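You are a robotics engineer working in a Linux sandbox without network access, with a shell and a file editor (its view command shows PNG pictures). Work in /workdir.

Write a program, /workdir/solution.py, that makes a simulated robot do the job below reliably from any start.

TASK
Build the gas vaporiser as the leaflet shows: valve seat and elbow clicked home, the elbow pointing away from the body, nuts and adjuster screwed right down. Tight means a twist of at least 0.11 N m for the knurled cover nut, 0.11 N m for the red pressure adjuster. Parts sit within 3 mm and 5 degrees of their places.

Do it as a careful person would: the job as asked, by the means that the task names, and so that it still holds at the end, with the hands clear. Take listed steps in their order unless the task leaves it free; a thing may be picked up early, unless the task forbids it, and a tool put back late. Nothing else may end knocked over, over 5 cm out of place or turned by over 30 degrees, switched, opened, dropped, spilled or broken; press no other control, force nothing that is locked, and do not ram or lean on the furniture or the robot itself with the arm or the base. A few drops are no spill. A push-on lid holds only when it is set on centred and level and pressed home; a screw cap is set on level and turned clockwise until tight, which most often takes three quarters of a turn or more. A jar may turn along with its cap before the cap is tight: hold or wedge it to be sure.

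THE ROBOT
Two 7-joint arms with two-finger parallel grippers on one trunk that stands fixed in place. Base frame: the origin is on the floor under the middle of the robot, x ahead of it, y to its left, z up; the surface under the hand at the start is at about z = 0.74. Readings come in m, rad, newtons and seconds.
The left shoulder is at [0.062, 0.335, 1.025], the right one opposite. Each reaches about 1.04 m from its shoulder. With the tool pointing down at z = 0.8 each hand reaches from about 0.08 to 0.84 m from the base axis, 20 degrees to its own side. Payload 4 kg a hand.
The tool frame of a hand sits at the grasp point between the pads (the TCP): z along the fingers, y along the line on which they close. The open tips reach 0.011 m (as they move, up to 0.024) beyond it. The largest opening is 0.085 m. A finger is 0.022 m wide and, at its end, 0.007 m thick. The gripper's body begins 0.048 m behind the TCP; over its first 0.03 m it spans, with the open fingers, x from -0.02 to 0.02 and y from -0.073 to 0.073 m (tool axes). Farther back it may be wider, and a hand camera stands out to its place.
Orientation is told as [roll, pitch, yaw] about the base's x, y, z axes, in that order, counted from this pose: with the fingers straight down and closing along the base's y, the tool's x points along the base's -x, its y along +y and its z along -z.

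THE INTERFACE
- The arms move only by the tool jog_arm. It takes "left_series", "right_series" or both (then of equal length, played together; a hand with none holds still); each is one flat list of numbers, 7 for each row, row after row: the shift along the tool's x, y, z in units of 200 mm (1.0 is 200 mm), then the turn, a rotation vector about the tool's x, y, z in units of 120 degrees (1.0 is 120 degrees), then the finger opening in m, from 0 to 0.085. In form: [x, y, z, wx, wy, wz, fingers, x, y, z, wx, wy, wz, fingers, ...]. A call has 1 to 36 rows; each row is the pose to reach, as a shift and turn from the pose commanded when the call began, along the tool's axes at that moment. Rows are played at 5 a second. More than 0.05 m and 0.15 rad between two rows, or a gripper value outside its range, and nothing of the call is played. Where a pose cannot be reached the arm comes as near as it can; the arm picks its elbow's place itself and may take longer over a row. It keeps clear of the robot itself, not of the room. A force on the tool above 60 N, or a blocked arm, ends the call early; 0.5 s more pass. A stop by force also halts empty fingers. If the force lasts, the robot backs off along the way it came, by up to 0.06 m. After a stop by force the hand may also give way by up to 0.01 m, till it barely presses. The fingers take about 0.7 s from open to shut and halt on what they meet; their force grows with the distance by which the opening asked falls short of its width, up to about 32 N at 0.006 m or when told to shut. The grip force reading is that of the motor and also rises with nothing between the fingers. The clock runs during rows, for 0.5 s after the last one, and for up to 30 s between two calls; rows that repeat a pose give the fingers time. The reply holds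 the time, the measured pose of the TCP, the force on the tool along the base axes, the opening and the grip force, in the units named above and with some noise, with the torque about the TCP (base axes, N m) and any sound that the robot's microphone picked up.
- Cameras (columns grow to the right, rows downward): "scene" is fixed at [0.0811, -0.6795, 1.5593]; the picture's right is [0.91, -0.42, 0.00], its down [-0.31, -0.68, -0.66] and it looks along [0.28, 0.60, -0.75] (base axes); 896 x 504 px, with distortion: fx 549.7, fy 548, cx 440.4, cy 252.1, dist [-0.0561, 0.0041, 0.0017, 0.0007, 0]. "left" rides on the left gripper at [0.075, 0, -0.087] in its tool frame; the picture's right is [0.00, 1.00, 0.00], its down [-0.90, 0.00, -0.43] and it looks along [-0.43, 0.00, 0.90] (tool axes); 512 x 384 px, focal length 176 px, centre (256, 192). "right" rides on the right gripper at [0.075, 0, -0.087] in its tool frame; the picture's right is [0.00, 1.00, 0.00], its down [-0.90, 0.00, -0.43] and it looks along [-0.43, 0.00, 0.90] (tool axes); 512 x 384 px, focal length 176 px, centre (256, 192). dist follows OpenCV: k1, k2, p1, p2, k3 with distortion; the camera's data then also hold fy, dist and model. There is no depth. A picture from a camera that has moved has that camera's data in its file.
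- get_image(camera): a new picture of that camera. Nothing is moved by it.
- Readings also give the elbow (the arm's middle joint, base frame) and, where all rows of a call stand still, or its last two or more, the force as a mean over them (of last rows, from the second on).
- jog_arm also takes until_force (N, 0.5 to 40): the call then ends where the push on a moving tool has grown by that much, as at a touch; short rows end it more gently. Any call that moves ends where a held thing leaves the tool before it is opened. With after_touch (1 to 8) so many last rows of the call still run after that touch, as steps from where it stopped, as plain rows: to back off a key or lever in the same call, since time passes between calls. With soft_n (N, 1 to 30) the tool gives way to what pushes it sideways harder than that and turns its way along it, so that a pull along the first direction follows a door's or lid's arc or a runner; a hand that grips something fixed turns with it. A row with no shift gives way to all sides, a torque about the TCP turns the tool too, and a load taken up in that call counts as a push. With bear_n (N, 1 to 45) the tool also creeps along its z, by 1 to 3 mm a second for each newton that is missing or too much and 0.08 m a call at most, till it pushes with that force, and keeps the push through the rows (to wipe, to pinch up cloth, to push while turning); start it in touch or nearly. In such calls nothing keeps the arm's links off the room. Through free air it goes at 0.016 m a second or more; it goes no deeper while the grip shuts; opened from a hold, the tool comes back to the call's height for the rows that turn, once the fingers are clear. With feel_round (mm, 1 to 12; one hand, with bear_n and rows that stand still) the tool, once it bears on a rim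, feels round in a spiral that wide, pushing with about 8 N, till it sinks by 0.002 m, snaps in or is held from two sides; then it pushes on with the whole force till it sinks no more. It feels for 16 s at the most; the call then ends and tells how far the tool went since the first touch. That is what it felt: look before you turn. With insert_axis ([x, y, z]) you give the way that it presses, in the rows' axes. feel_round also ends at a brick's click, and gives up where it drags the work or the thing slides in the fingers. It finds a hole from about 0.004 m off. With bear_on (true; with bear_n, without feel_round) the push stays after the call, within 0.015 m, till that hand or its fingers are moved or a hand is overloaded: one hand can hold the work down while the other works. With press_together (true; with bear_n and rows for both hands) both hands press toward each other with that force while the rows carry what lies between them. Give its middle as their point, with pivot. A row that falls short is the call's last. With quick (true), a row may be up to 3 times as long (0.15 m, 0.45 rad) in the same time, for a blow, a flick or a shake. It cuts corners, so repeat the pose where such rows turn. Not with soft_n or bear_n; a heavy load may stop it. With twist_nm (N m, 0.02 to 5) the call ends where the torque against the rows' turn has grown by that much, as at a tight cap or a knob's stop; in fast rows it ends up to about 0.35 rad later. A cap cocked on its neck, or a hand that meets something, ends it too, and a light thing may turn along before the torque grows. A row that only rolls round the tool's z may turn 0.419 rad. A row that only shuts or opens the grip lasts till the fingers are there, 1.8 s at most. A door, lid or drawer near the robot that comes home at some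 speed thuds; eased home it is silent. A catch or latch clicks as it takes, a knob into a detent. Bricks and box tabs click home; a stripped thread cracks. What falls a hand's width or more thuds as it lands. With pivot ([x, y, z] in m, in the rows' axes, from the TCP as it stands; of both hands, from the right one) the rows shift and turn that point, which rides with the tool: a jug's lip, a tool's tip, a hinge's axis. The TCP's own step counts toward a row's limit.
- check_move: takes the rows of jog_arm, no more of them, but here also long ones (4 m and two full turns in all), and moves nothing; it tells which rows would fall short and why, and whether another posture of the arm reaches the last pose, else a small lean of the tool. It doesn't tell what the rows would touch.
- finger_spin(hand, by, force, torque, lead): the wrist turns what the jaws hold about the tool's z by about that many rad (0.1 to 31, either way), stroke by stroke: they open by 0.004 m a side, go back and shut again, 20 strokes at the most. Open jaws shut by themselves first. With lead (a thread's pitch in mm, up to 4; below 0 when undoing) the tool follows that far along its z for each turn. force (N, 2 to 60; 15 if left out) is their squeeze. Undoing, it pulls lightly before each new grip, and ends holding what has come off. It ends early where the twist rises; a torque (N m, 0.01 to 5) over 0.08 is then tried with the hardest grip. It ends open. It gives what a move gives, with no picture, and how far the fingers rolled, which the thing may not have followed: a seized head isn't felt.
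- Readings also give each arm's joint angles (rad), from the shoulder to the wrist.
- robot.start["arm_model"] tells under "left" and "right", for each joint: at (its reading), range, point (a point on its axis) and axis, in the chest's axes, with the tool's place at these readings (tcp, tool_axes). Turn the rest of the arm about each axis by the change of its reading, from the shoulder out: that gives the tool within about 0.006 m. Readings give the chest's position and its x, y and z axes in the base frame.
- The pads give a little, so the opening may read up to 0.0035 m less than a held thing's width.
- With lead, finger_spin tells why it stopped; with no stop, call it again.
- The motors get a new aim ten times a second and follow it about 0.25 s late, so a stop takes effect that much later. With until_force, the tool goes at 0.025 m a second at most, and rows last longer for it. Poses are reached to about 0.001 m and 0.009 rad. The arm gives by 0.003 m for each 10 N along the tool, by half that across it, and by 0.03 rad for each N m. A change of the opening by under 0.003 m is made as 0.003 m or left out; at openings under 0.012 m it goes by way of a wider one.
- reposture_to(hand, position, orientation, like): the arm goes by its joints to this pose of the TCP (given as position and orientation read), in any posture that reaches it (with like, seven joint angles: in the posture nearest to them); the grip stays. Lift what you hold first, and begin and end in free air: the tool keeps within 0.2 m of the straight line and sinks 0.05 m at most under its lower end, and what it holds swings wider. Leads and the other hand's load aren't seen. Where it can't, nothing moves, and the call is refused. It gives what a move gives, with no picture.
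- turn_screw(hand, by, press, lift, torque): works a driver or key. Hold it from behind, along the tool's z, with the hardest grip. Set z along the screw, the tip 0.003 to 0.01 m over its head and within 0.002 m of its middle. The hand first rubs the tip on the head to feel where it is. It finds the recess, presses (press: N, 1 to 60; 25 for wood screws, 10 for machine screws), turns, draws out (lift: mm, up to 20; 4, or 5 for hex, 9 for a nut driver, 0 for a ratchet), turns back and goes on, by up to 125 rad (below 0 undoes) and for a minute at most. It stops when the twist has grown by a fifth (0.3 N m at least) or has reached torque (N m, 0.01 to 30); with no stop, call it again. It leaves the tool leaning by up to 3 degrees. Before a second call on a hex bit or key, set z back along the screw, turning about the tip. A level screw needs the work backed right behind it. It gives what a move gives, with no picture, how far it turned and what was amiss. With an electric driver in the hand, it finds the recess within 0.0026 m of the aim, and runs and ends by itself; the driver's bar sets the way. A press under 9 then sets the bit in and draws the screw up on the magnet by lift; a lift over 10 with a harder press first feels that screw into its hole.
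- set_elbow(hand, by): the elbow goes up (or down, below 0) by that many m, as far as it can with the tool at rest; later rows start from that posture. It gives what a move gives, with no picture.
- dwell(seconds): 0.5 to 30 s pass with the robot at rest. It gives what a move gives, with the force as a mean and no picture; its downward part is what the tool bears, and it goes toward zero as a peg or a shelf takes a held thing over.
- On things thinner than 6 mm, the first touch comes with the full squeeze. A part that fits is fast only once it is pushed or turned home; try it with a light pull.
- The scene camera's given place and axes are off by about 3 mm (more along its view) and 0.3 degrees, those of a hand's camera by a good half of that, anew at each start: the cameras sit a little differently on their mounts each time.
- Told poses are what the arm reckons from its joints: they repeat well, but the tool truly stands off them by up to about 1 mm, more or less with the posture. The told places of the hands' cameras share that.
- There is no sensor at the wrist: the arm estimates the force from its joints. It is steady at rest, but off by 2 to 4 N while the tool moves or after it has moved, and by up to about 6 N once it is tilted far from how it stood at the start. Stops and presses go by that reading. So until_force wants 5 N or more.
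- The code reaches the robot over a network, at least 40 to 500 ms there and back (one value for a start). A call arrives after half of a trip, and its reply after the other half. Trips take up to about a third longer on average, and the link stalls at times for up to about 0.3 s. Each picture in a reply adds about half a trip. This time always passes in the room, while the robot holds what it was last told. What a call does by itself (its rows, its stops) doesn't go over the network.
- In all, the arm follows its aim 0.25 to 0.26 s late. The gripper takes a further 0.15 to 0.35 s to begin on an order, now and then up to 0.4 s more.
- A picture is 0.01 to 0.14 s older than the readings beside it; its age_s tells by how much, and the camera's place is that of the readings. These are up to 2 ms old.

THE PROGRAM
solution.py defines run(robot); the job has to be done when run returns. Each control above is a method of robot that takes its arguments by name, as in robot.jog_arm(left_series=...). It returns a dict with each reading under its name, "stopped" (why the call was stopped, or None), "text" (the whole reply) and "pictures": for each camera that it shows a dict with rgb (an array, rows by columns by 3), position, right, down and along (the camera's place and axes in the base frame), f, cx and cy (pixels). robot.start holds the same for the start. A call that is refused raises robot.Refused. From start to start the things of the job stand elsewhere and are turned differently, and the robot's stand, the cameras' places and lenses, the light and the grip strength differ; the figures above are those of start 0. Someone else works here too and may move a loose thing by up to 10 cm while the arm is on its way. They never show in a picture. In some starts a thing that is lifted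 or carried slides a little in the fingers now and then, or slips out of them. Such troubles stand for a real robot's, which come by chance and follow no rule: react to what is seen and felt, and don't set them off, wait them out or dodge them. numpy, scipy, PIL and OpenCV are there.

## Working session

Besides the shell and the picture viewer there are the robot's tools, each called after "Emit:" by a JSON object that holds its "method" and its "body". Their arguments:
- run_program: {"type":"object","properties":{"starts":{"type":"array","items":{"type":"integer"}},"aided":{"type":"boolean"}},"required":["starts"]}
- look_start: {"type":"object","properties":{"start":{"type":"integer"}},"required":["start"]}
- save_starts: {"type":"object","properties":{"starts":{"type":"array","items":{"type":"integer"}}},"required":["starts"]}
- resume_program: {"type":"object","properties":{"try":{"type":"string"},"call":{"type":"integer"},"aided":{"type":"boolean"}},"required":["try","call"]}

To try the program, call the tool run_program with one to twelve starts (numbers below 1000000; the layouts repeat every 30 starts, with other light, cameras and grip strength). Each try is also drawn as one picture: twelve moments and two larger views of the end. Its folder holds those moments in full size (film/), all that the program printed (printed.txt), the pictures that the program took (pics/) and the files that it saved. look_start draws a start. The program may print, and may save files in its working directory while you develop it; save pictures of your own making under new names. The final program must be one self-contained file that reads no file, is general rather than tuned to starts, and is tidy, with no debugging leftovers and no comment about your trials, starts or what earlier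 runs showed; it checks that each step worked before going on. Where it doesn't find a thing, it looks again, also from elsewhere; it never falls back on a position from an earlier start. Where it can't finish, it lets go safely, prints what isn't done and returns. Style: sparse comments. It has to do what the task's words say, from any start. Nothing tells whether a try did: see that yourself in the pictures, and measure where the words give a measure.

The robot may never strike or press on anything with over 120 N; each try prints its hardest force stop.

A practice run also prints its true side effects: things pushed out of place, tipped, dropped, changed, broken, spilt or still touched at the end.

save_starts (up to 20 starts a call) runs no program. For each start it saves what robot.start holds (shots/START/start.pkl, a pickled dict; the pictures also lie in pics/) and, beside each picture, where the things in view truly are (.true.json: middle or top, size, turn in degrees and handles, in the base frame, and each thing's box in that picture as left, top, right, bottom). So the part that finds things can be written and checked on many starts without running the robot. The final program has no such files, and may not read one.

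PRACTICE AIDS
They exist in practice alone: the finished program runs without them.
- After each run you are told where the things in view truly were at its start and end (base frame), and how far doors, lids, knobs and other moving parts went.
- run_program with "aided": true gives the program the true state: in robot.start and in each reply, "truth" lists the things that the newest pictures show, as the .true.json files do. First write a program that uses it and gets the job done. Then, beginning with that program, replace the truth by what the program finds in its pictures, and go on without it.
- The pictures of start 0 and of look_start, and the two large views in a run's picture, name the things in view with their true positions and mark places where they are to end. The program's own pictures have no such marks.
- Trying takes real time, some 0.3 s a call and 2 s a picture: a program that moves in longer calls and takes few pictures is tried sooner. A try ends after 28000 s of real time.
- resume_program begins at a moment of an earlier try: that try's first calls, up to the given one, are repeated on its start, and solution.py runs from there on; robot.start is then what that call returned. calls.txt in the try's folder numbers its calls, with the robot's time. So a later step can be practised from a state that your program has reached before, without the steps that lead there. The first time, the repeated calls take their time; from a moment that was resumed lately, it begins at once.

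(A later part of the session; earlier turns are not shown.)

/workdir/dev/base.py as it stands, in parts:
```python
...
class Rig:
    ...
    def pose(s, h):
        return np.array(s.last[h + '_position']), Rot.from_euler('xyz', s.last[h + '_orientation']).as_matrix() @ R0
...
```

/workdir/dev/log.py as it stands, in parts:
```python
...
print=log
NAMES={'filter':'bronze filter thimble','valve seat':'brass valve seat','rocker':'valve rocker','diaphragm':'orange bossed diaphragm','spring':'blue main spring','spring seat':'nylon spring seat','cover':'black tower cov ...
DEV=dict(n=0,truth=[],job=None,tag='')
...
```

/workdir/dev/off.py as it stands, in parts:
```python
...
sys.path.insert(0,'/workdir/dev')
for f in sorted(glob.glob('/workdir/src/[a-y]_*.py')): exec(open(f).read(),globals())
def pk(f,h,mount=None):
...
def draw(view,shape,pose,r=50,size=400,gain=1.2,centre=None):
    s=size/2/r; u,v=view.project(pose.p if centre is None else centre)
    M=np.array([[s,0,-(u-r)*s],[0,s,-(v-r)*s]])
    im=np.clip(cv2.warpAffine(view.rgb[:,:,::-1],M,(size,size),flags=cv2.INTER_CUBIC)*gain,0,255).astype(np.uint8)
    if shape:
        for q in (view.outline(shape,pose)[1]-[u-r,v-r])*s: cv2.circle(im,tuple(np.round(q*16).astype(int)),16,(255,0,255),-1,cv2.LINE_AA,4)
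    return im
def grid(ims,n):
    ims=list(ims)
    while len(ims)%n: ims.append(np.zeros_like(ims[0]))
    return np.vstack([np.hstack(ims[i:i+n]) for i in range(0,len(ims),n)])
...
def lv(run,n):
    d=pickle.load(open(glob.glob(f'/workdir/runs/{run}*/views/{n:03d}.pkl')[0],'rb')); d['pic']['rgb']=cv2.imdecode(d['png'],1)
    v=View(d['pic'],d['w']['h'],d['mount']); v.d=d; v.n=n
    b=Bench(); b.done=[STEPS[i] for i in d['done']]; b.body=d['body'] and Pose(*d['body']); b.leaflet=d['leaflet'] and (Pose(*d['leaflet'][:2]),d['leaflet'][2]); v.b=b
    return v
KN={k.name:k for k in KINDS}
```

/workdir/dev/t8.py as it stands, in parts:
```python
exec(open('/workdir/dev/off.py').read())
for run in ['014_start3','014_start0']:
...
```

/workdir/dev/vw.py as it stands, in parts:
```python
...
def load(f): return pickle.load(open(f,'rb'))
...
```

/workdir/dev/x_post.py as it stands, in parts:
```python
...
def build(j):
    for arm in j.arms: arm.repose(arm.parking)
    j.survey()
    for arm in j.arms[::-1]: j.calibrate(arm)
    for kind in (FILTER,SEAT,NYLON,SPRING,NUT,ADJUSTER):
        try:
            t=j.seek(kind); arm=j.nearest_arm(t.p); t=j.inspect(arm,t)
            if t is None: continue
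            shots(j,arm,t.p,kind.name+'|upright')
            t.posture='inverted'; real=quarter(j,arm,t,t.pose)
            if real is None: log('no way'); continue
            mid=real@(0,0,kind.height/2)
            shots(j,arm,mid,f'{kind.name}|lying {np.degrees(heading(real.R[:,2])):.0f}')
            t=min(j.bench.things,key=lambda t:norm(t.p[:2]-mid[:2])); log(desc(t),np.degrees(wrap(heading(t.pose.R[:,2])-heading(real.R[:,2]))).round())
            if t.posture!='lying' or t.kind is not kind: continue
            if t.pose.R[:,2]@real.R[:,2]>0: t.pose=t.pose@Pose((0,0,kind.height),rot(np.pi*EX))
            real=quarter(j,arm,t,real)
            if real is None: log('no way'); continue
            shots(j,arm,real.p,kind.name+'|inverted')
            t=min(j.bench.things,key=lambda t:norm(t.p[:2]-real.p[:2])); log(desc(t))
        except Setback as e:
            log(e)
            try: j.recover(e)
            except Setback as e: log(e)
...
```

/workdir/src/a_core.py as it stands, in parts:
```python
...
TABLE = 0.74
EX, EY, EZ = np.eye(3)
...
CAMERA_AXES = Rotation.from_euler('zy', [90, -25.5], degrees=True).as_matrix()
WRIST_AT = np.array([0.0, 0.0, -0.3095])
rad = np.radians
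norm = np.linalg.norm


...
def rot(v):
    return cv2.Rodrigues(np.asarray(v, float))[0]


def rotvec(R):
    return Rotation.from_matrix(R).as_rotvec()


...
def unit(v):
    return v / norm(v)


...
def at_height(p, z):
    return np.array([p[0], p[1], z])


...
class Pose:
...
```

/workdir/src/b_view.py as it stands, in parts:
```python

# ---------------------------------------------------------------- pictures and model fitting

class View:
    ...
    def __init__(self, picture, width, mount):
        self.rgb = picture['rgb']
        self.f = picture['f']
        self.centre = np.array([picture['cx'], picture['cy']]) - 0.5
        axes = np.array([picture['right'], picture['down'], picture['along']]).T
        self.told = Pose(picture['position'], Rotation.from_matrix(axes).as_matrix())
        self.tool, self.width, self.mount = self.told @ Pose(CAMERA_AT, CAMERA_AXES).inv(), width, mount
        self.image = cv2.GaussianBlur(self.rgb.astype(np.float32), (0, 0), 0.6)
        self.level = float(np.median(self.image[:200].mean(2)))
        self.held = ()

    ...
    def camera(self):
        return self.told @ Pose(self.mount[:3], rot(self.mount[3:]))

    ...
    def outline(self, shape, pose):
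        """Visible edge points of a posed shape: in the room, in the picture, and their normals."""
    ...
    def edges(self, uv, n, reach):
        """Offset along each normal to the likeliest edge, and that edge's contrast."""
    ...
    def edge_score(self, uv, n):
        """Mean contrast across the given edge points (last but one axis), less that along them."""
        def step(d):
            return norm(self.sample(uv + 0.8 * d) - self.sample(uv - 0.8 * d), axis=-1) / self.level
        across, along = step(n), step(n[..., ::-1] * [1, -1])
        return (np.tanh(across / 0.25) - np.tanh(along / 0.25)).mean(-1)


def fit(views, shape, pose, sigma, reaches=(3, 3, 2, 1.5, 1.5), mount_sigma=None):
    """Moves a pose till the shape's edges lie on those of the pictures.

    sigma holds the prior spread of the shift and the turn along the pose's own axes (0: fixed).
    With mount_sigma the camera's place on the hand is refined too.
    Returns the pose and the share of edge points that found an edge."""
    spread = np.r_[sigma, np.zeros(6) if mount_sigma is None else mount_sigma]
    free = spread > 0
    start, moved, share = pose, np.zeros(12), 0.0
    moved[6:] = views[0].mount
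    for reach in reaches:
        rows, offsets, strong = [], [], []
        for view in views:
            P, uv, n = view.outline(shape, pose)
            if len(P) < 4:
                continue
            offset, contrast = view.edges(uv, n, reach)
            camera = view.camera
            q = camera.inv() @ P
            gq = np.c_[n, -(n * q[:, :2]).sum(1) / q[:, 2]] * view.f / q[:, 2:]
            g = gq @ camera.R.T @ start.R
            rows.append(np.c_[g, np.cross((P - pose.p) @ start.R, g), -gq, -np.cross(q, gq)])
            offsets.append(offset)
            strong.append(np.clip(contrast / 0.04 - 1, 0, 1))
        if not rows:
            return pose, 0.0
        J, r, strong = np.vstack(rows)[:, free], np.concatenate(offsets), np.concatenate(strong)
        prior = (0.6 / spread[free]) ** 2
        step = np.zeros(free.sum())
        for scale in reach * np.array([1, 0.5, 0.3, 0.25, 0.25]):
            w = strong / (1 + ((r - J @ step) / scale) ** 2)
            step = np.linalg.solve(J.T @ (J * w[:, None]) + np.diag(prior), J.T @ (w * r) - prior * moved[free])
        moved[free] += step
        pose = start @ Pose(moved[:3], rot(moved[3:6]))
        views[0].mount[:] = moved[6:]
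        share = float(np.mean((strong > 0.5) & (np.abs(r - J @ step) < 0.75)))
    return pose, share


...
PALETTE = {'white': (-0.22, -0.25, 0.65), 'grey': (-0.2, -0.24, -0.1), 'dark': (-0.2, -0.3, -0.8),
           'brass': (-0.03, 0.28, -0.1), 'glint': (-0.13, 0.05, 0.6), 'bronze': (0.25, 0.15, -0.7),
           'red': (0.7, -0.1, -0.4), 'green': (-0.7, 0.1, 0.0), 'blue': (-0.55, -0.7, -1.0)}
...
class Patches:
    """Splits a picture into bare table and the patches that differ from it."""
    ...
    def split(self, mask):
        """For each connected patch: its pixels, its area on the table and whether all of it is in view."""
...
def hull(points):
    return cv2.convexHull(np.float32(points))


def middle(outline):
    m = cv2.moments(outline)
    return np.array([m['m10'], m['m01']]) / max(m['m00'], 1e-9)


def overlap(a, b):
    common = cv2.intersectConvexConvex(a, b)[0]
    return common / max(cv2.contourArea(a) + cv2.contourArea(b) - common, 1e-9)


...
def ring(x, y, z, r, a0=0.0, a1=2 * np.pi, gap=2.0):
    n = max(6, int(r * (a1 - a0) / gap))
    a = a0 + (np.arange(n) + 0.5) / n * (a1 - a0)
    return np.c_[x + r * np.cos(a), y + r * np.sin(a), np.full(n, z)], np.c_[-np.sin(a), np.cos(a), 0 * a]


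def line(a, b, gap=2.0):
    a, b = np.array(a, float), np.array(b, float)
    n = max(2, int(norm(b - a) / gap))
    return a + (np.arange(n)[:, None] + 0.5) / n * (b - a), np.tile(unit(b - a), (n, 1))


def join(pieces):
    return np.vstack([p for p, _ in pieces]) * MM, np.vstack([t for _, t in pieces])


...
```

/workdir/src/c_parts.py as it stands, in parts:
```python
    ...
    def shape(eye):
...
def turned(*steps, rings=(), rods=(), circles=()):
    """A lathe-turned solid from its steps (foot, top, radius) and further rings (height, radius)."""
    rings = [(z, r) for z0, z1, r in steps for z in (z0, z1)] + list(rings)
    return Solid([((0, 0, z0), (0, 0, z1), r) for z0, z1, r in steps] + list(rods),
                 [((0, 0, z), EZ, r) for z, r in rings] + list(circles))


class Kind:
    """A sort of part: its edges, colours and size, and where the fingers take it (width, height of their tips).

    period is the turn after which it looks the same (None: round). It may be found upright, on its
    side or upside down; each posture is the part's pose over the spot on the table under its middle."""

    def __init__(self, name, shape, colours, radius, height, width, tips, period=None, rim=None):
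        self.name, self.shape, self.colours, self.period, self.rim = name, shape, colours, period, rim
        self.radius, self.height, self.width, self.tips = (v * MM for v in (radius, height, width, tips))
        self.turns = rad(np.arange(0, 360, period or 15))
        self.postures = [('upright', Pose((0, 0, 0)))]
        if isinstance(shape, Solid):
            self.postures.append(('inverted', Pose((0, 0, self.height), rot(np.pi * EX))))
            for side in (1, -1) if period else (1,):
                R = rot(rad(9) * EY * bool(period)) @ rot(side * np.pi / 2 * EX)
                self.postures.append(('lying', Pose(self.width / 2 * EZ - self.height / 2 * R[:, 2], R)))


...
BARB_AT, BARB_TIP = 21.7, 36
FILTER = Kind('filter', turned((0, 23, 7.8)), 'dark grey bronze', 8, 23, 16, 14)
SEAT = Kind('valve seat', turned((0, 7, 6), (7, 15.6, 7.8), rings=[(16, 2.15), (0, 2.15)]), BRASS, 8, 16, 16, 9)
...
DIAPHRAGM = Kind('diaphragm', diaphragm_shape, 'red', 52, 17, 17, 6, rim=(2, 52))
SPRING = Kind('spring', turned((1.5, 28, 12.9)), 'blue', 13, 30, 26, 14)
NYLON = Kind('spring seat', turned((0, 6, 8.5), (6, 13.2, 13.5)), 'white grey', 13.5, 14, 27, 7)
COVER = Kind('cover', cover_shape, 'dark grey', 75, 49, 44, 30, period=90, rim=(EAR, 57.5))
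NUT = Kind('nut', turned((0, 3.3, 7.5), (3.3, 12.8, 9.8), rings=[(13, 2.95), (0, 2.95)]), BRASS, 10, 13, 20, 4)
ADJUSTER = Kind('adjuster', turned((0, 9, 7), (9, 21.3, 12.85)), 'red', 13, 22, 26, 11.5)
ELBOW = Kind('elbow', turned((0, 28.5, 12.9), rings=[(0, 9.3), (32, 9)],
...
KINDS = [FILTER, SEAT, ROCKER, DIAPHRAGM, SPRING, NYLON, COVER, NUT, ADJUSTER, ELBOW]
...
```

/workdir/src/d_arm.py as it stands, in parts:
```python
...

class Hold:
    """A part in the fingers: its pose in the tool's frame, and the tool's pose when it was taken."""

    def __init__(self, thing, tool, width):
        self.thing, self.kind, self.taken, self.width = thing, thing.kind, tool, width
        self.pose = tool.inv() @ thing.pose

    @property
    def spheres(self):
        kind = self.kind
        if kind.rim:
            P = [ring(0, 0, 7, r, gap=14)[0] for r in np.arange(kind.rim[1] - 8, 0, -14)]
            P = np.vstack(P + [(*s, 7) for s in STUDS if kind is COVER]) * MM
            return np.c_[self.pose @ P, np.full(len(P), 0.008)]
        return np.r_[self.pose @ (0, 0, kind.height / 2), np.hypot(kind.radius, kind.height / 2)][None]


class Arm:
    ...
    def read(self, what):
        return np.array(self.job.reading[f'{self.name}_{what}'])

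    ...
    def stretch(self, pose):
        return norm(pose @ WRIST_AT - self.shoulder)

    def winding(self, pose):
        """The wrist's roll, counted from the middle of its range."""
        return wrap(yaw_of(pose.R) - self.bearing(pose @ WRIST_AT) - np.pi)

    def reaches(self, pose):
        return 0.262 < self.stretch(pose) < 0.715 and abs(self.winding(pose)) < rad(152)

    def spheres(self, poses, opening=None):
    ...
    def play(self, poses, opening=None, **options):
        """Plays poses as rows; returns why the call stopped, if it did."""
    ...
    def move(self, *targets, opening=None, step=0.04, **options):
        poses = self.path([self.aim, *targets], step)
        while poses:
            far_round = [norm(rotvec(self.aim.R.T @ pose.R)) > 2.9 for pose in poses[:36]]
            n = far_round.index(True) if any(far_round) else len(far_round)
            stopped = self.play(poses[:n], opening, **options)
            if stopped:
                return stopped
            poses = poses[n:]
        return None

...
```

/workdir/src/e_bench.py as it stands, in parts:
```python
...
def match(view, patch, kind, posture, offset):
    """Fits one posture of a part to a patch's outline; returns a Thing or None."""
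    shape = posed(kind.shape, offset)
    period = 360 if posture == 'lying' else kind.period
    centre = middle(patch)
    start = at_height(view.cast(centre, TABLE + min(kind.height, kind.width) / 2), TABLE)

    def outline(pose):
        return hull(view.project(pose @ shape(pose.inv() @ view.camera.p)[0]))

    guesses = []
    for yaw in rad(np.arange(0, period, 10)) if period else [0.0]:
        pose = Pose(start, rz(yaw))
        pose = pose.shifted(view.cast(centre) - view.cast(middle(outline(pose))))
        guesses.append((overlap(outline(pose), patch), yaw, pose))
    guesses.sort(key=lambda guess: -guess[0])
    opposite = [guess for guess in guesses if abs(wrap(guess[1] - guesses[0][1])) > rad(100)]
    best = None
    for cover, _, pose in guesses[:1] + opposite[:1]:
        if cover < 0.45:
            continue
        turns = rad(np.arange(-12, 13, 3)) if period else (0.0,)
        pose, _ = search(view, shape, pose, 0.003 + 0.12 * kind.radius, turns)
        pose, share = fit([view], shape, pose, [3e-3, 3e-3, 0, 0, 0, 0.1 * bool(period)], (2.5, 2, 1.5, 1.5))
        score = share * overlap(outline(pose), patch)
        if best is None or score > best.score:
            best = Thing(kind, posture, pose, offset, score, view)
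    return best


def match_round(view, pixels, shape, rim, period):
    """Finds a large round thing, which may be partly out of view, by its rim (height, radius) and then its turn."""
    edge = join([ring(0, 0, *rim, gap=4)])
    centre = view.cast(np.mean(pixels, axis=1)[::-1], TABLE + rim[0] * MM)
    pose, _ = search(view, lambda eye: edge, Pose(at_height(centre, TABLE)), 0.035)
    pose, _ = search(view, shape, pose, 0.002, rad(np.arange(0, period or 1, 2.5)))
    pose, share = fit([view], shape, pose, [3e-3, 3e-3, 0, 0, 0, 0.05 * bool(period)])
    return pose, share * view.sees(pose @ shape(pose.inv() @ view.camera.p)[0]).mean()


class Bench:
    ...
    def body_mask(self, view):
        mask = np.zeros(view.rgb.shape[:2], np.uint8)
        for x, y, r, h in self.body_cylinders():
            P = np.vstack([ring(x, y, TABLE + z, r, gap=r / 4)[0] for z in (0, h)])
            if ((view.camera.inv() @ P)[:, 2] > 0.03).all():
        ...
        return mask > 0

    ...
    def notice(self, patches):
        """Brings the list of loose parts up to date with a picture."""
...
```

View /workdir/start0/pics/000_scene.png

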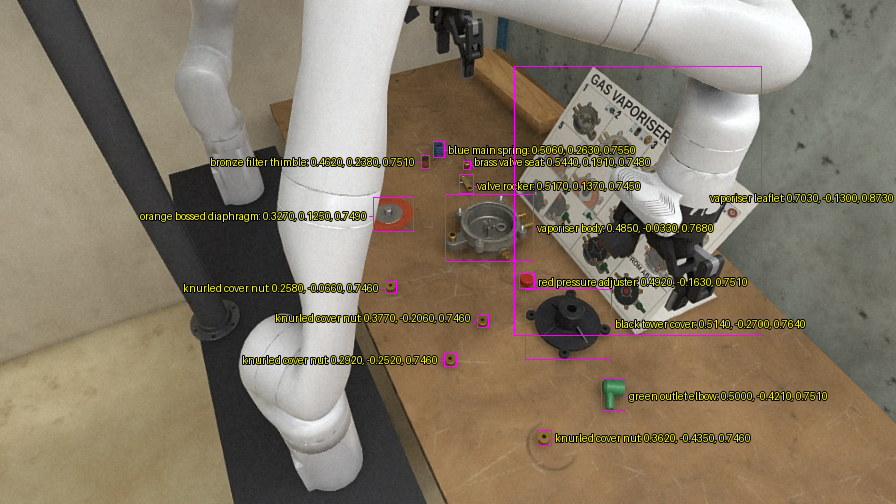

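```bash
cd /workdir; cat > dev/t9.py <<'E'
exec(open('/workdir/dev/off.py').read())
ims=[]
for s in (0,1,2,3,4,5,6,7,8,9,10,11,12,13,14,15,16,17,18,19):
    st=pickle.load(open(f'shots/{s}/start.pkl','rb')); p=st['pictures']['scene']
    R=np.array([p['right'],p['down'],p['along']]); K=np.array([[p['f'],0,p['cx']],[0,p.get('fy',p['f']),p['cy']],[0,0,1]])
    X,Y=np.meshgrid(np.linspace(1.1,0.1,200),np.linspace(1.0,0.2,160),indexing='ij')
    P=np.c_[X.ravel(),Y.ravel(),np.full(X.size,0.74)]
    uv=cv2.projectPoints((P-p['position'])@R.T,np.zeros(3),np.zeros(3),K,np.array(p['dist']))[0].reshape(200,160,2).astype(np.float32)
    im=cv2.remap(p['rgb'][:,:,::-1],uv[...,0],uv[...,1],cv2.INTER_LINEAR); im=cv2.resize(im,None,fx=1.3,fy=1.3)
    for y in (0.5,0.6,0.7,0.8): x=int((1-y)/0.8*208); cv2.line(im,(x,215),(x,260),(0,0,255),1)
    cv2.putText(im,str(s),(3,14),0,0.5,(0,0,255)); ims.append(im)
cv2.imwrite('v/a.png',grid(ims,7))
E
python dev/t9.py
```

```text
(no output)
```

View /workdir/v/a.png

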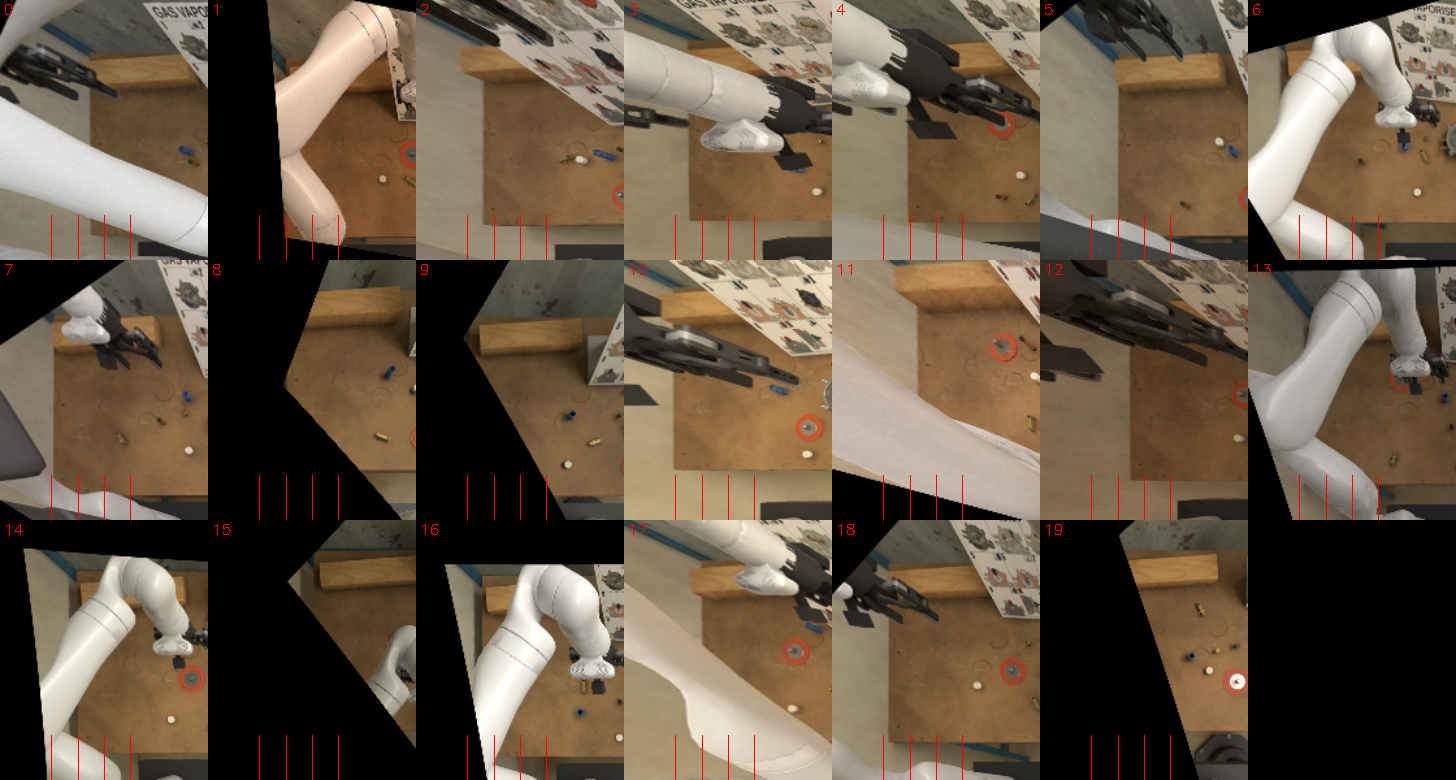

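```bash
cd /workdir; cat > dev/post.py <<'E'
exec(open('/workdir/dev/off.py').read())
def sets(pattern):
    out={}
    for r in sorted(glob.glob('/workdir/runs/'+pattern)):
        run=r.split('/')[-1]
        for f in sorted(glob.glob(r+'/views/*')):
            tag=pickle.load(open(f,'rb'))['tag']
            if '|' in tag:
                k,po,i=tag.split('|'); out.setdefault((k,po,run),{})[int(i)]=lv(run,int(f[-7:-4]))
    return out
E
cat > dev/t9.py <<'E'
exec(open('/workdir/dev/post.py').read())
S=sets('016*'); ims=[]
for (k,po,run),V in sorted(S.items()):
    if po=='inverted' or (po=='upright' and run[-1] in '2') or (po[0]=='l' and k in('valve seat','spring','spring seat') and run[-1]=='2'):
        p=at_height(V[0].camera.p,TABLE+0.008)
        for i in (0,max(V)):
            im=draw(V[i],None,Pose(p),r=26,size=190,gain=1); cv2.putText(im,f'{k[-6:]} {po[:3]} {i}',(2,12),0,0.45,(255,255,255)); ims.append(im)
cv2.imwrite('v/a.png',grid(ims,8))
E
python dev/t9.py
```

```text
(no output)
```

View /workdir/v/a.png

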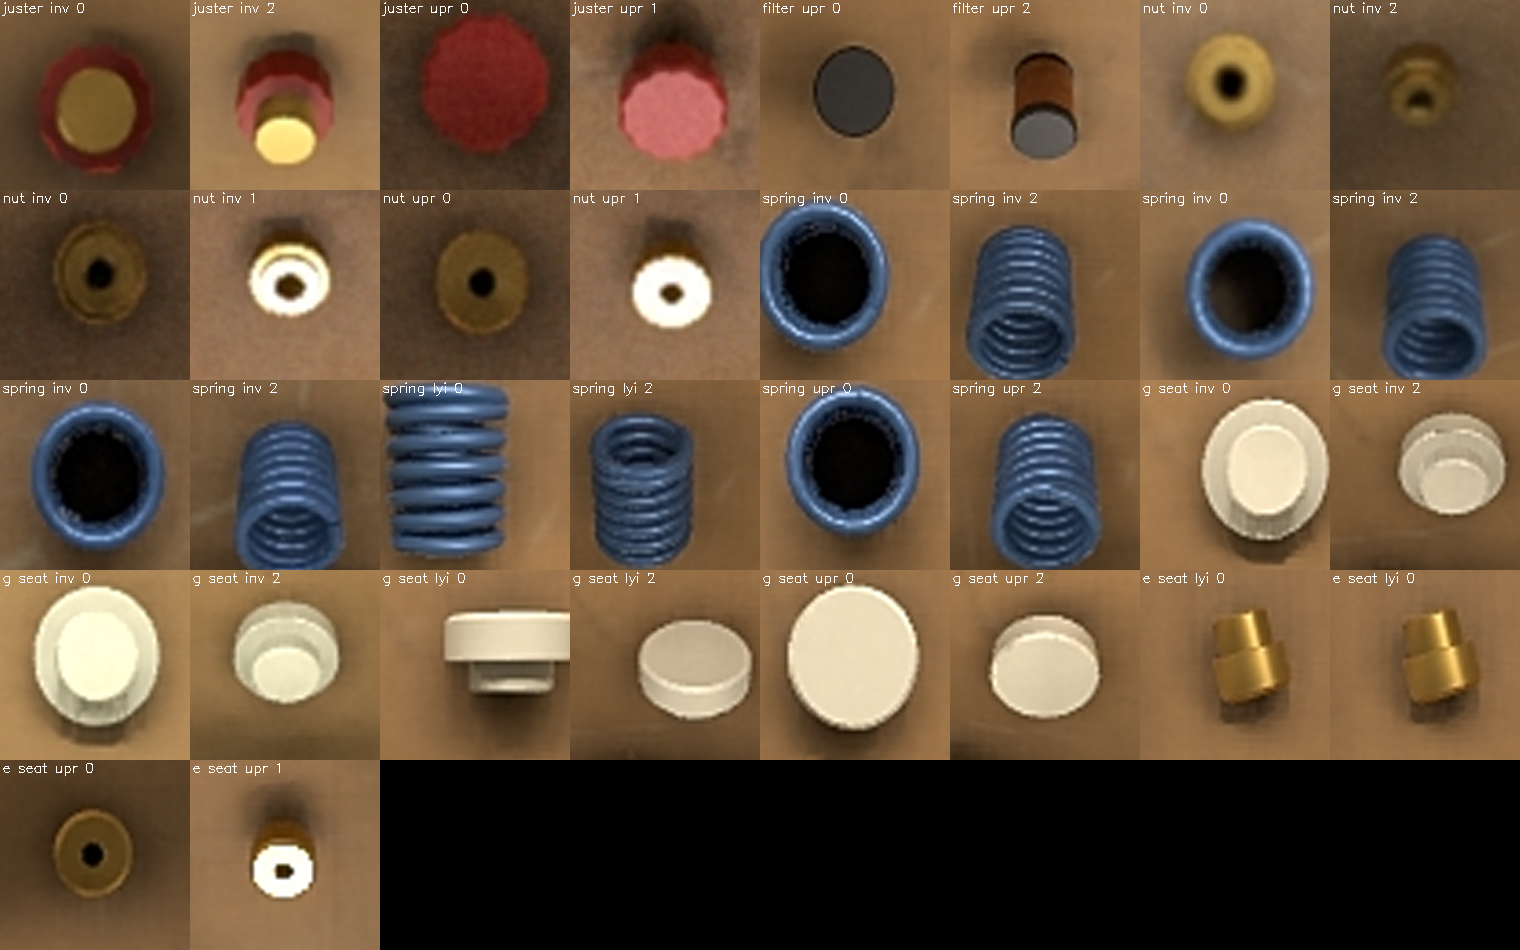

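```bash
cd /workdir; cat > dev/sub.py <<'E'
def sub(f,a,b):
    s=open(f).read(); assert s.count(a)==1,(f,a,s.count(a)); open(f,'w').write(s.replace(a,b))
def between(f,a,b,new):
    s=open(f).read(); assert s.count(a)==1,(f,a,s.count(a)); i=s.index(a); j=s.index(b,i) if b else len(s); open(f,'w').write(s[:i]+new+s[j:])
A,B,C,D,E,F=['/workdir/src/'+n for n in ('a_core.py','b_view.py','c_parts.py','d_arm.py','e_bench.py','f_job.py')]
E
cat > dev/t9.py <<'E'
exec(open('/workdir/dev/post.py').read())
S=sets('016*')
for (k,po,run),V in sorted(S.items()):
    if po[0]=='l' or k in('filter','spring'): continue
    v=V[0]; kind=KN[k]; p=Patches(v)
    pixels,area,whole=min(p.split(ndimage.binary_opening(p.odd&~v.b.body_mask(v), np.ones((4, 4)))),key=lambda x:norm(p.spot[x[0]].mean(0)[:2]-v.camera.p[:2]))
    patch=hull(np.c_[pixels[1],pixels[0]])
    t=match(v,patch,kind,*kind.postures[1]); r=kind.shape.rods[0][2]
    P,uv,n=v.outline(lambda eye:join([ring(0,0,0,r,gap=1)]),t.pose); off,c=v.edges(uv,n,1.5)
    print(k,po,run[-1],np.percentile(c*(abs(off)<1.2),[25,50,75]).round(2),np.median(off).round(1),round(v.edge_score(uv,n).item(),2))
E
python dev/t9.py
```

```text
adjuster inverted 4 [0.   0.25 0.34] 0.8 0.56
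adjuster upright 0 [0.01 0.01 0.02] 0.2 -0.0
adjuster upright 2 [0.02 0.03 0.04] 0.1 0.01
adjuster upright 4 [0.01 0.01 0.02] 0.1 0.01
adjuster upright 5 [0.01 0.01 0.02] -0.2 0.0
nut inverted 0 [0.04 0.13 0.24] -0.5 0.36
nut inverted 2 [0.11 0.16 0.2 ] -0.1 0.38
nut upright 0 [0.01 0.04 0.07] 0.1 0.1
nut upright 2 [0.   0.03 0.06] 1.0 0.07
nut upright 4 [0.   0.   0.05] -0.3 0.11
nut upright 5 [0.   0.04 0.05] -0.4 0.09
spring seat inverted 2 [0.28 0.37 0.74] -0.3 0.68
spring seat inverted 4 [0.18 0.34 0.62] -0.3 0.59
spring seat upright 0 [0.01 0.02 0.02] 0.2 -0.01
spring seat upright 2 [0.01 0.01 0.01] -0.6 -0.01
spring seat upright 4 [0.01 0.01 0.01] 0.1 0.0
spring seat upright 5 [0.01 0.02 0.02] 0.1 -0.0
valve seat upright 0 [0.   0.01 0.19] 1.1 0.26
valve seat upright 2 [0.   0.13 0.24] 0.6 0.32
valve seat upright 5 [0.   0.06 0.21] 0.4 0.27
```

```bash
cd /workdir; cat > dev/t9.py <<'E'
exec(open('/workdir/dev/post.py').read())
S=sets('016*')
def sc(V,shape,pose):
    out=[]
    for v in V:
        P,uv,n=v.outline(shape,pose); off,c=v.edges(uv,n,1.5)
        out.append(np.mean(np.tanh(c/0.12)*np.exp(-0.5*(off/1.0)**2)))
    return np.round(out,2)
for (k,po,run),V in sorted(S.items()):
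    if po[0]=='l' or k in('filter','spring'): continue
    v=V[0]; kind=KN[k]; p=Patches(v)
    pixels,area,whole=min(p.split(ndimage.binary_opening(p.odd&~v.b.body_mask(v), np.ones((4, 4)))),key=lambda x:norm(p.spot[x[0]].mean(0)[:2]-v.camera.p[:2]))
    patch=hull(np.c_[pixels[1],pixels[0]])
    r=[]
    for posture,offset in kind.postures[:2]:
        t=match(v,patch,kind,posture,offset); VV=[V[i] for i in sorted(V)]
        ps=[fit([u],kind.shape,t.pose,[1e-3,1e-3,0,0,0,0],(2,1.5,1.5))[0] for u in VV]
        r.append(np.array([sc([u],kind.shape,q)[0] for u,q in zip(VV,ps)]))
    print(k,po,run[-1],r[0],r[1],(r[0]-r[1]).round(2))
E
python dev/t9.py
```

```text
adjuster inverted 4 [0.48 0.59 0.42] [0.52 0.78 0.84] [-0.04 -0.19 -0.42]
adjuster upright 0 [0.54 0.64 0.62] [0.53 0.33 0.31] [0.01 0.31 0.31]
adjuster upright 2 [0.68 0.62] [0.52 0.51] [0.16 0.11]
adjuster upright 4 [0.75 0.63 0.72] [0.47 0.45 0.41] [0.28 0.18 0.31]
adjuster upright 5 [0.65 0.72 0.73] [0.6  0.37 0.34] [0.05 0.35 0.39]
nut inverted 0 [0.67 0.68 0.63] [0.65 0.58 0.64] [ 0.02  0.1  -0.01]
nut inverted 2 [0.86 0.81] [0.81 0.86] [ 0.05 -0.05]
nut upright 0 [0.66 0.82 0.81] [0.46 0.57 0.59] [0.2  0.25 0.22]
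nut upright 2 [0.9  0.85] [0.56 0.59] [0.34 0.26]
nut upright 4 [0.81 0.72] [0.55 0.52] [0.26 0.2 ]
nut upright 5 [0.79 0.76 0.81] [0.55 0.64 0.64] [0.24 0.12 0.17]
spring seat inverted 2 [0.84 0.79 0.59] [0.95 0.9  0.9 ] [-0.11 -0.11 -0.31]
spring seat inverted 4 [0.87 0.63 0.6 ] [0.95 0.9  0.93] [-0.08 -0.27 -0.33]
spring seat upright 0 [0.97 0.96 0.96] [0.51 0.45 0.47] [0.46 0.51 0.49]
spring seat upright 2 [0.97 0.97 0.98] [0.47 0.46 0.47] [0.5  0.51 0.51]
spring seat upright 4 [0.99 0.96 0.98] [0.47 0.42 0.47] [0.52 0.54 0.51]
spring seat upright 5 [0.96 0.92 0.95] [0.52 0.45 0.53] [0.44 0.47 0.42]
valve seat upright 0 [0.77 0.79 0.7 ] [0.57 0.64 0.54] [0.2  0.15 0.16]
valve seat upright 2 [0.95 0.76] [0.65 0.72] [0.3  0.04]
valve seat upright 5 [0.93 0.77 0.86] [0.66 0.64 0.6 ] [0.27 0.13 0.26]
```

```bash
cd /workdir; python - <<'E'
exec(open('dev/sub.py').read())
sub(A,"WRIST_AT = np.array([0.0, 0.0, -0.3095])\n","WRIST_AT = np.array([0.0, 0.0, -0.3095])\nUPPER_ARM, FOREARM = 0.421, 0.314\nWALL = 0.6  # the arm's joints stay on the near side of this y\n")
# graded score
sub(B,"    Returns the pose and the share of edge points that found an edge.\"\"\"","    Returns the pose and, from 0 to 1, how well the edges agree.\"\"\"")
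sub(B,"start, moved, share = pose, np.zeros(12), 0.0","start, moved, score = pose, np.zeros(12), 0.0")
sub(B,"rows, offsets, strong = [], [], []","rows, offsets, contrasts = [], [], []")
sub(B,"            strong.append(np.clip(contrast / 0.04 - 1, 0, 1))\n","            contrasts.append(contrast)\n")
sub(B,"J, r, strong = np.vstack(rows)[:, free], np.concatenate(offsets), np.concatenate(strong)","J, r, contrast = np.vstack(rows)[:, free], np.concatenate(offsets), np.concatenate(contrasts)")
sub(B,"w = strong / (1 +","w = np.clip(contrast / 0.04 - 1, 0, 1) / (1 +")
sub(B,"""        share = float(np.mean((strong > 0.5) & (np.abs(r - J @ step) < 0.75)))
    return pose, share""","""        score = float(np.mean(np.tanh(contrast / 0.12) * np.exp(-0.5 * (r - J @ step) ** 2)))
    return pose, score""")
sub(B,"'bronze': (0.25, 0.15, -0.7),","'bronze': (0.21, 0.13, -0.4),")
# parts
sub(C,"""    period is the turn after which it looks the same (None: round). It may be found upright, on its
    side or upside down; each posture is the part's pose over the spot on the table under its middle.\"\"\"""","""    period is the turn after which it looks the same (None: round). It may be found upright or on its
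    side; each posture is the part's pose over the spot on the table under its middle.\"\"\"""")
sub(C,"""        if isinstance(shape, Solid):
            self.postures.append(('inverted', Pose((0, 0, self.height), rot(np.pi * EX))))
""","""        self.flip = Pose((0, 0, self.height), rot(np.pi * EX))
        if isinstance(shape, Solid):
""")
sub(C,"turned((0, 23, 7.8)), 'dark grey bronze'","turned((0, 23, 7.8), rings=[(2.4, 7.8), (20.6, 7.8)]), 'dark grey bronze'")
sub(C,"turned((1.5, 28, 12.9)), 'blue'","turned((1.5, 28, 12.7), rings=[(1.5, 9), (28, 9)]), 'blue'")
sub(C,"(9, 21.3, 12.85)), 'red'","(9, 21.3, 12.6)), 'red'")
sub(C,"(3.3, 12.8, 9.8), rings","(3.3, 12.8, 9.65), rings")
# arm
sub(D,"""        return 0.262 < self.stretch(pose) < 0.715 and abs(self.winding(pose)) < rad(152)
""","""        stretch, fingers, wrist = self.stretch(pose), pose.R[:, 2], pose @ WRIST_AT
        if not 0.262 < stretch < 0.715 or abs(self.winding(pose)) > rad(152):
            return False
        if not leaning(pose):
            return True
        # A leaning hand takes the elbow round with it, and must not come into line with the forearm.
        out = unit(wrist - self.shoulder)
        left = unit(np.cross(EZ, out))
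        up = np.cross(out, left)
        along = (stretch ** 2 + UPPER_ARM ** 2 - FOREARM ** 2) / (2 * stretch)
        swivel = min(np.pi / 2, np.arctan2(-fingers @ left, -fingers @ up) + 0.5)
        raised, swung = (self.shoulder + along * out + np.sqrt(UPPER_ARM ** 2 - along ** 2) * side
                         for side in (up, np.cos(swivel) * up + np.sin(swivel) * left))
        bend = np.arccos(unit(wrist - raised) @ fingers)
        return 0.45 < bend < 1.9 and max(swung[1], wrist[1] + 0.1) < WALL and wrist[0] < 0.72
""")
sub(D,"class Hold:","def leaning(pose):\n    return pose.R[2, 2] > -0.95\n\n\nclass Hold:")
sub(D,"""            far_round = [norm(rotvec(self.aim.R.T @ pose.R)) > 2.9 for pose in poses[:36]]
            n = far_round.index(True) if any(far_round) else len(far_round)
            stopped = self.play(poses[:n], opening, **options)
            if stopped:
                return stopped
            poses = poses[n:]
""","""            limit = 0.7 if any(map(leaning, poses[:36])) else 2.9
            far_round = [norm(rotvec(self.aim.R.T @ pose.R)) > limit for pose in poses[:36]]
            n = far_round.index(True) if any(far_round) else len(far_round)
            stopped = self.play(poses[:n], opening, **options)
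            if self.read('elbow')[1] > WALL - 0.06:
                self.job.reading = self.robot.set_elbow(hand=self.name, by=0.12)
            if stopped:
                return stopped
            poses = poses[n:]
""")
# bench
sub(E,"pose, share = fit([view], shape, pose, [3e-3, 3e-3, 0, 0, 0, 0.1 * bool(period)], (2.5, 2, 1.5, 1.5))\n        score = share * overlap(outline(pose), patch)","pose, score = fit([view], shape, pose, [3e-3, 3e-3, 0, 0, 0, 0.1 * bool(period)], (2.5, 2, 1.5, 1.5))\n        score *= overlap(outline(pose), patch)")
sub(E,"""    pose, share = fit([view], shape, pose, [3e-3, 3e-3, 0, 0, 0, 0.05 * bool(period)])
    return pose, share *""","""    pose, score = fit([view], shape, pose, [3e-3, 3e-3, 0, 0, 0, 0.05 * bool(period)])
    return pose, score *""")
E
cat > dev/t10.py <<'E'
exec(open('/workdir/dev/off.py').read())
NAMES={'filter':'bronze filter thimble','valve seat':'brass valve seat','rocker':'valve rocker','diaphragm':'orange bossed diaphragm','spring':'blue main spring','spring seat':'nylon spring seat','cover':'black tower cover','nut':'knurled cover nut','adjuster':'red pressure adjuster','elbow':'green outlet elbow'}
INV={v:k for k,v in NAMES.items()}
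good={}; ghosts=[]; seen=set()
for r in sorted(glob.glob('/workdir/runs/'+sys.argv[1])):
    run=r.split('/')[-1]; last=None
    for f in sorted(glob.glob(r+'/views/*')):
        d=pickle.load(open(f,'rb'))
        if not (d['by'][-2] in('inspect','set_down') or d['tag'].endswith('|0')) or not d['truth']: continue
        v=lv(run,int(f[-7:-4])); b=v.b; T=[t for t in d['truth'] if t['name'] in INV and t['centre'][2]<0.77 and norm(np.array(t['centre'][:2])-b.body.p[:2])>0.06]
        if not T: continue
        t=min(T,key=lambda t:norm(np.array(t['centre'][:2])-v.camera.p[:2])); key=(run,t['name'],tuple(np.round(t['centre'],2)),t['tilt'])
        if key in seen or norm(np.array(t['centre'][:2])-v.camera.p[:2])>0.08: continue
        seen.add(key); b.dropped={KN[INV[t['name']]]}; b.notice(Patches(v))
        m=[x for x in b.things if norm(x.p[:2]-t['centre'][:2])<0.015]
        want='lying' if 45<t['tilt']<135 else 'upright'
        if m and m[0].kind.name==INV[t['name']] and m[0].posture==want: good.setdefault((m[0].kind.name,want),[]).append((round(m[0].score,2),round(norm(m[0].p[:2]-t['centre'][:2])*1e3,1)))
        else: print('BAD',run,v.n,t['name'],t['tilt'],[(x.kind.name,x.posture,round(x.score,2)) for x in m])
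        ghosts+=[(run[-7:],v.n,x.kind.name,round(x.score,2)) for x in b.things if not any(norm(x.p[:2]-u['centre'][:2])<0.015 and INV.get(u['name'])==x.kind.name for u in d['truth'])]
for k,g in sorted(good.items()): g=np.array(g); print(k,len(g),'score',np.percentile(g[:,0],[0,50,100]).round(2),'err',np.percentile(g[:,1],[50,100]).round(1))
print('ghosts',ghosts)
E
time python dev/t10.py '01[56]*'
```

```text
BAD 015_start0 27 valve rocker 0 []
BAD 015_start6 140 knurled cover nut 90 [('nut', 'upright', 0.4)]
BAD 015_start6 167 knurled cover nut 90 [('nut', 'upright', 0.5)]
('adjuster', 'lying') 1 score [0.66 0.66 0.66] err [0.8 0.8]
('adjuster', 'upright') 2 score [0.56 0.57 0.58] err [0.7 0.7]
('cover', 'upright') 2 score [0.85 0.86 0.87] err [0.8 1. ]
('diaphragm', 'upright') 2 score [0.86 0.88 0.89] err [1.2 1.2]
('filter', 'lying') 3 score [0.61 0.68 0.69] err [1.  1.4]
('filter', 'upright') 10 score [0.67 0.83 0.87] err [1.2 1.4]
('nut', 'lying') 4 score [0.42 0.64 0.7 ] err [0.8 4.4]
('nut', 'upright') 9 score [0.58 0.76 0.81] err [0.8 1.8]
('rocker', 'upright') 4 score [0.55 0.6  0.6 ] err [0.8 0.8]
('spring', 'lying') 2 score [0.59 0.6  0.61] err [1.1 1.4]
('spring', 'upright') 8 score [0.51 0.56 0.63] err [1.6 2.6]
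('spring seat', 'lying') 2 score [0.76 0.77 0.78] err [0.8 1.1]
('spring seat', 'upright') 6 score [0.87 0.9  0.91] err [0.6 1.2]
('valve seat', 'lying') 2 score [0.66 0.66 0.67] err [1.2 1.6]
('valve seat', 'upright') 7 score [0.69 0.77 0.82] err [0.8 1.4]
ghosts [('_start0', 28, 'nut', 0.22), ('_start0', 19, 'valve seat', 0.2)]
real	1m0.934s
user	0m59.656s
sys	0m1.418s
```

```bash
cd /workdir; cat > dev/show.py <<'E'
exec(open('/workdir/dev/off.py').read())
# args: run:n[:name] ...
ims=[]
for a in sys.argv[1:]:
    run,n,*name=a.split(':'); v=lv(run,int(n)); b=v.b; b.dropped=set(KINDS); p=Patches(v); b.notice(p)
    T=[t for t in v.d['truth'] if 'leaf' not in t['name'] and (not name or name[0] in t['name'])]
    t=min(T,key=lambda t:norm(np.array(t['centre'][:2])-v.camera.p[:2])); c=np.array(t['centre'])
    m=[x for x in b.things if norm(x.p[:2]-c[:2])<0.02]; r=max(26,max(t['size'])*750)
    im=draw(v,m and m[0].kind.shape,m[0].pose if m else Pose(c),r=r,size=250,gain=1,centre=c); cv2.putText(im,a[-16:]+(f' {m[0].posture[:3]} {m[0].score:.2f}' if m else ''),(2,12),0,0.45,(255,255,255))
    v2=copy.copy(v); v2.rgb=np.where((p.odd&~b.body_mask(v))[...,None],v.rgb,v.rgb//4); ims+=[im,draw(v2,None,Pose(c),r=r,size=250,gain=1)]
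cv2.imwrite('/workdir/v/a.png',grid(ims,6))
E
python dev/show.py 015_start0:27:rocker 015_start6:140:nut 015_start6:167:nut 015_start6:150:nut 015_start11:71:"blue" 016_start2:57:red
```

```text
(no output)
```

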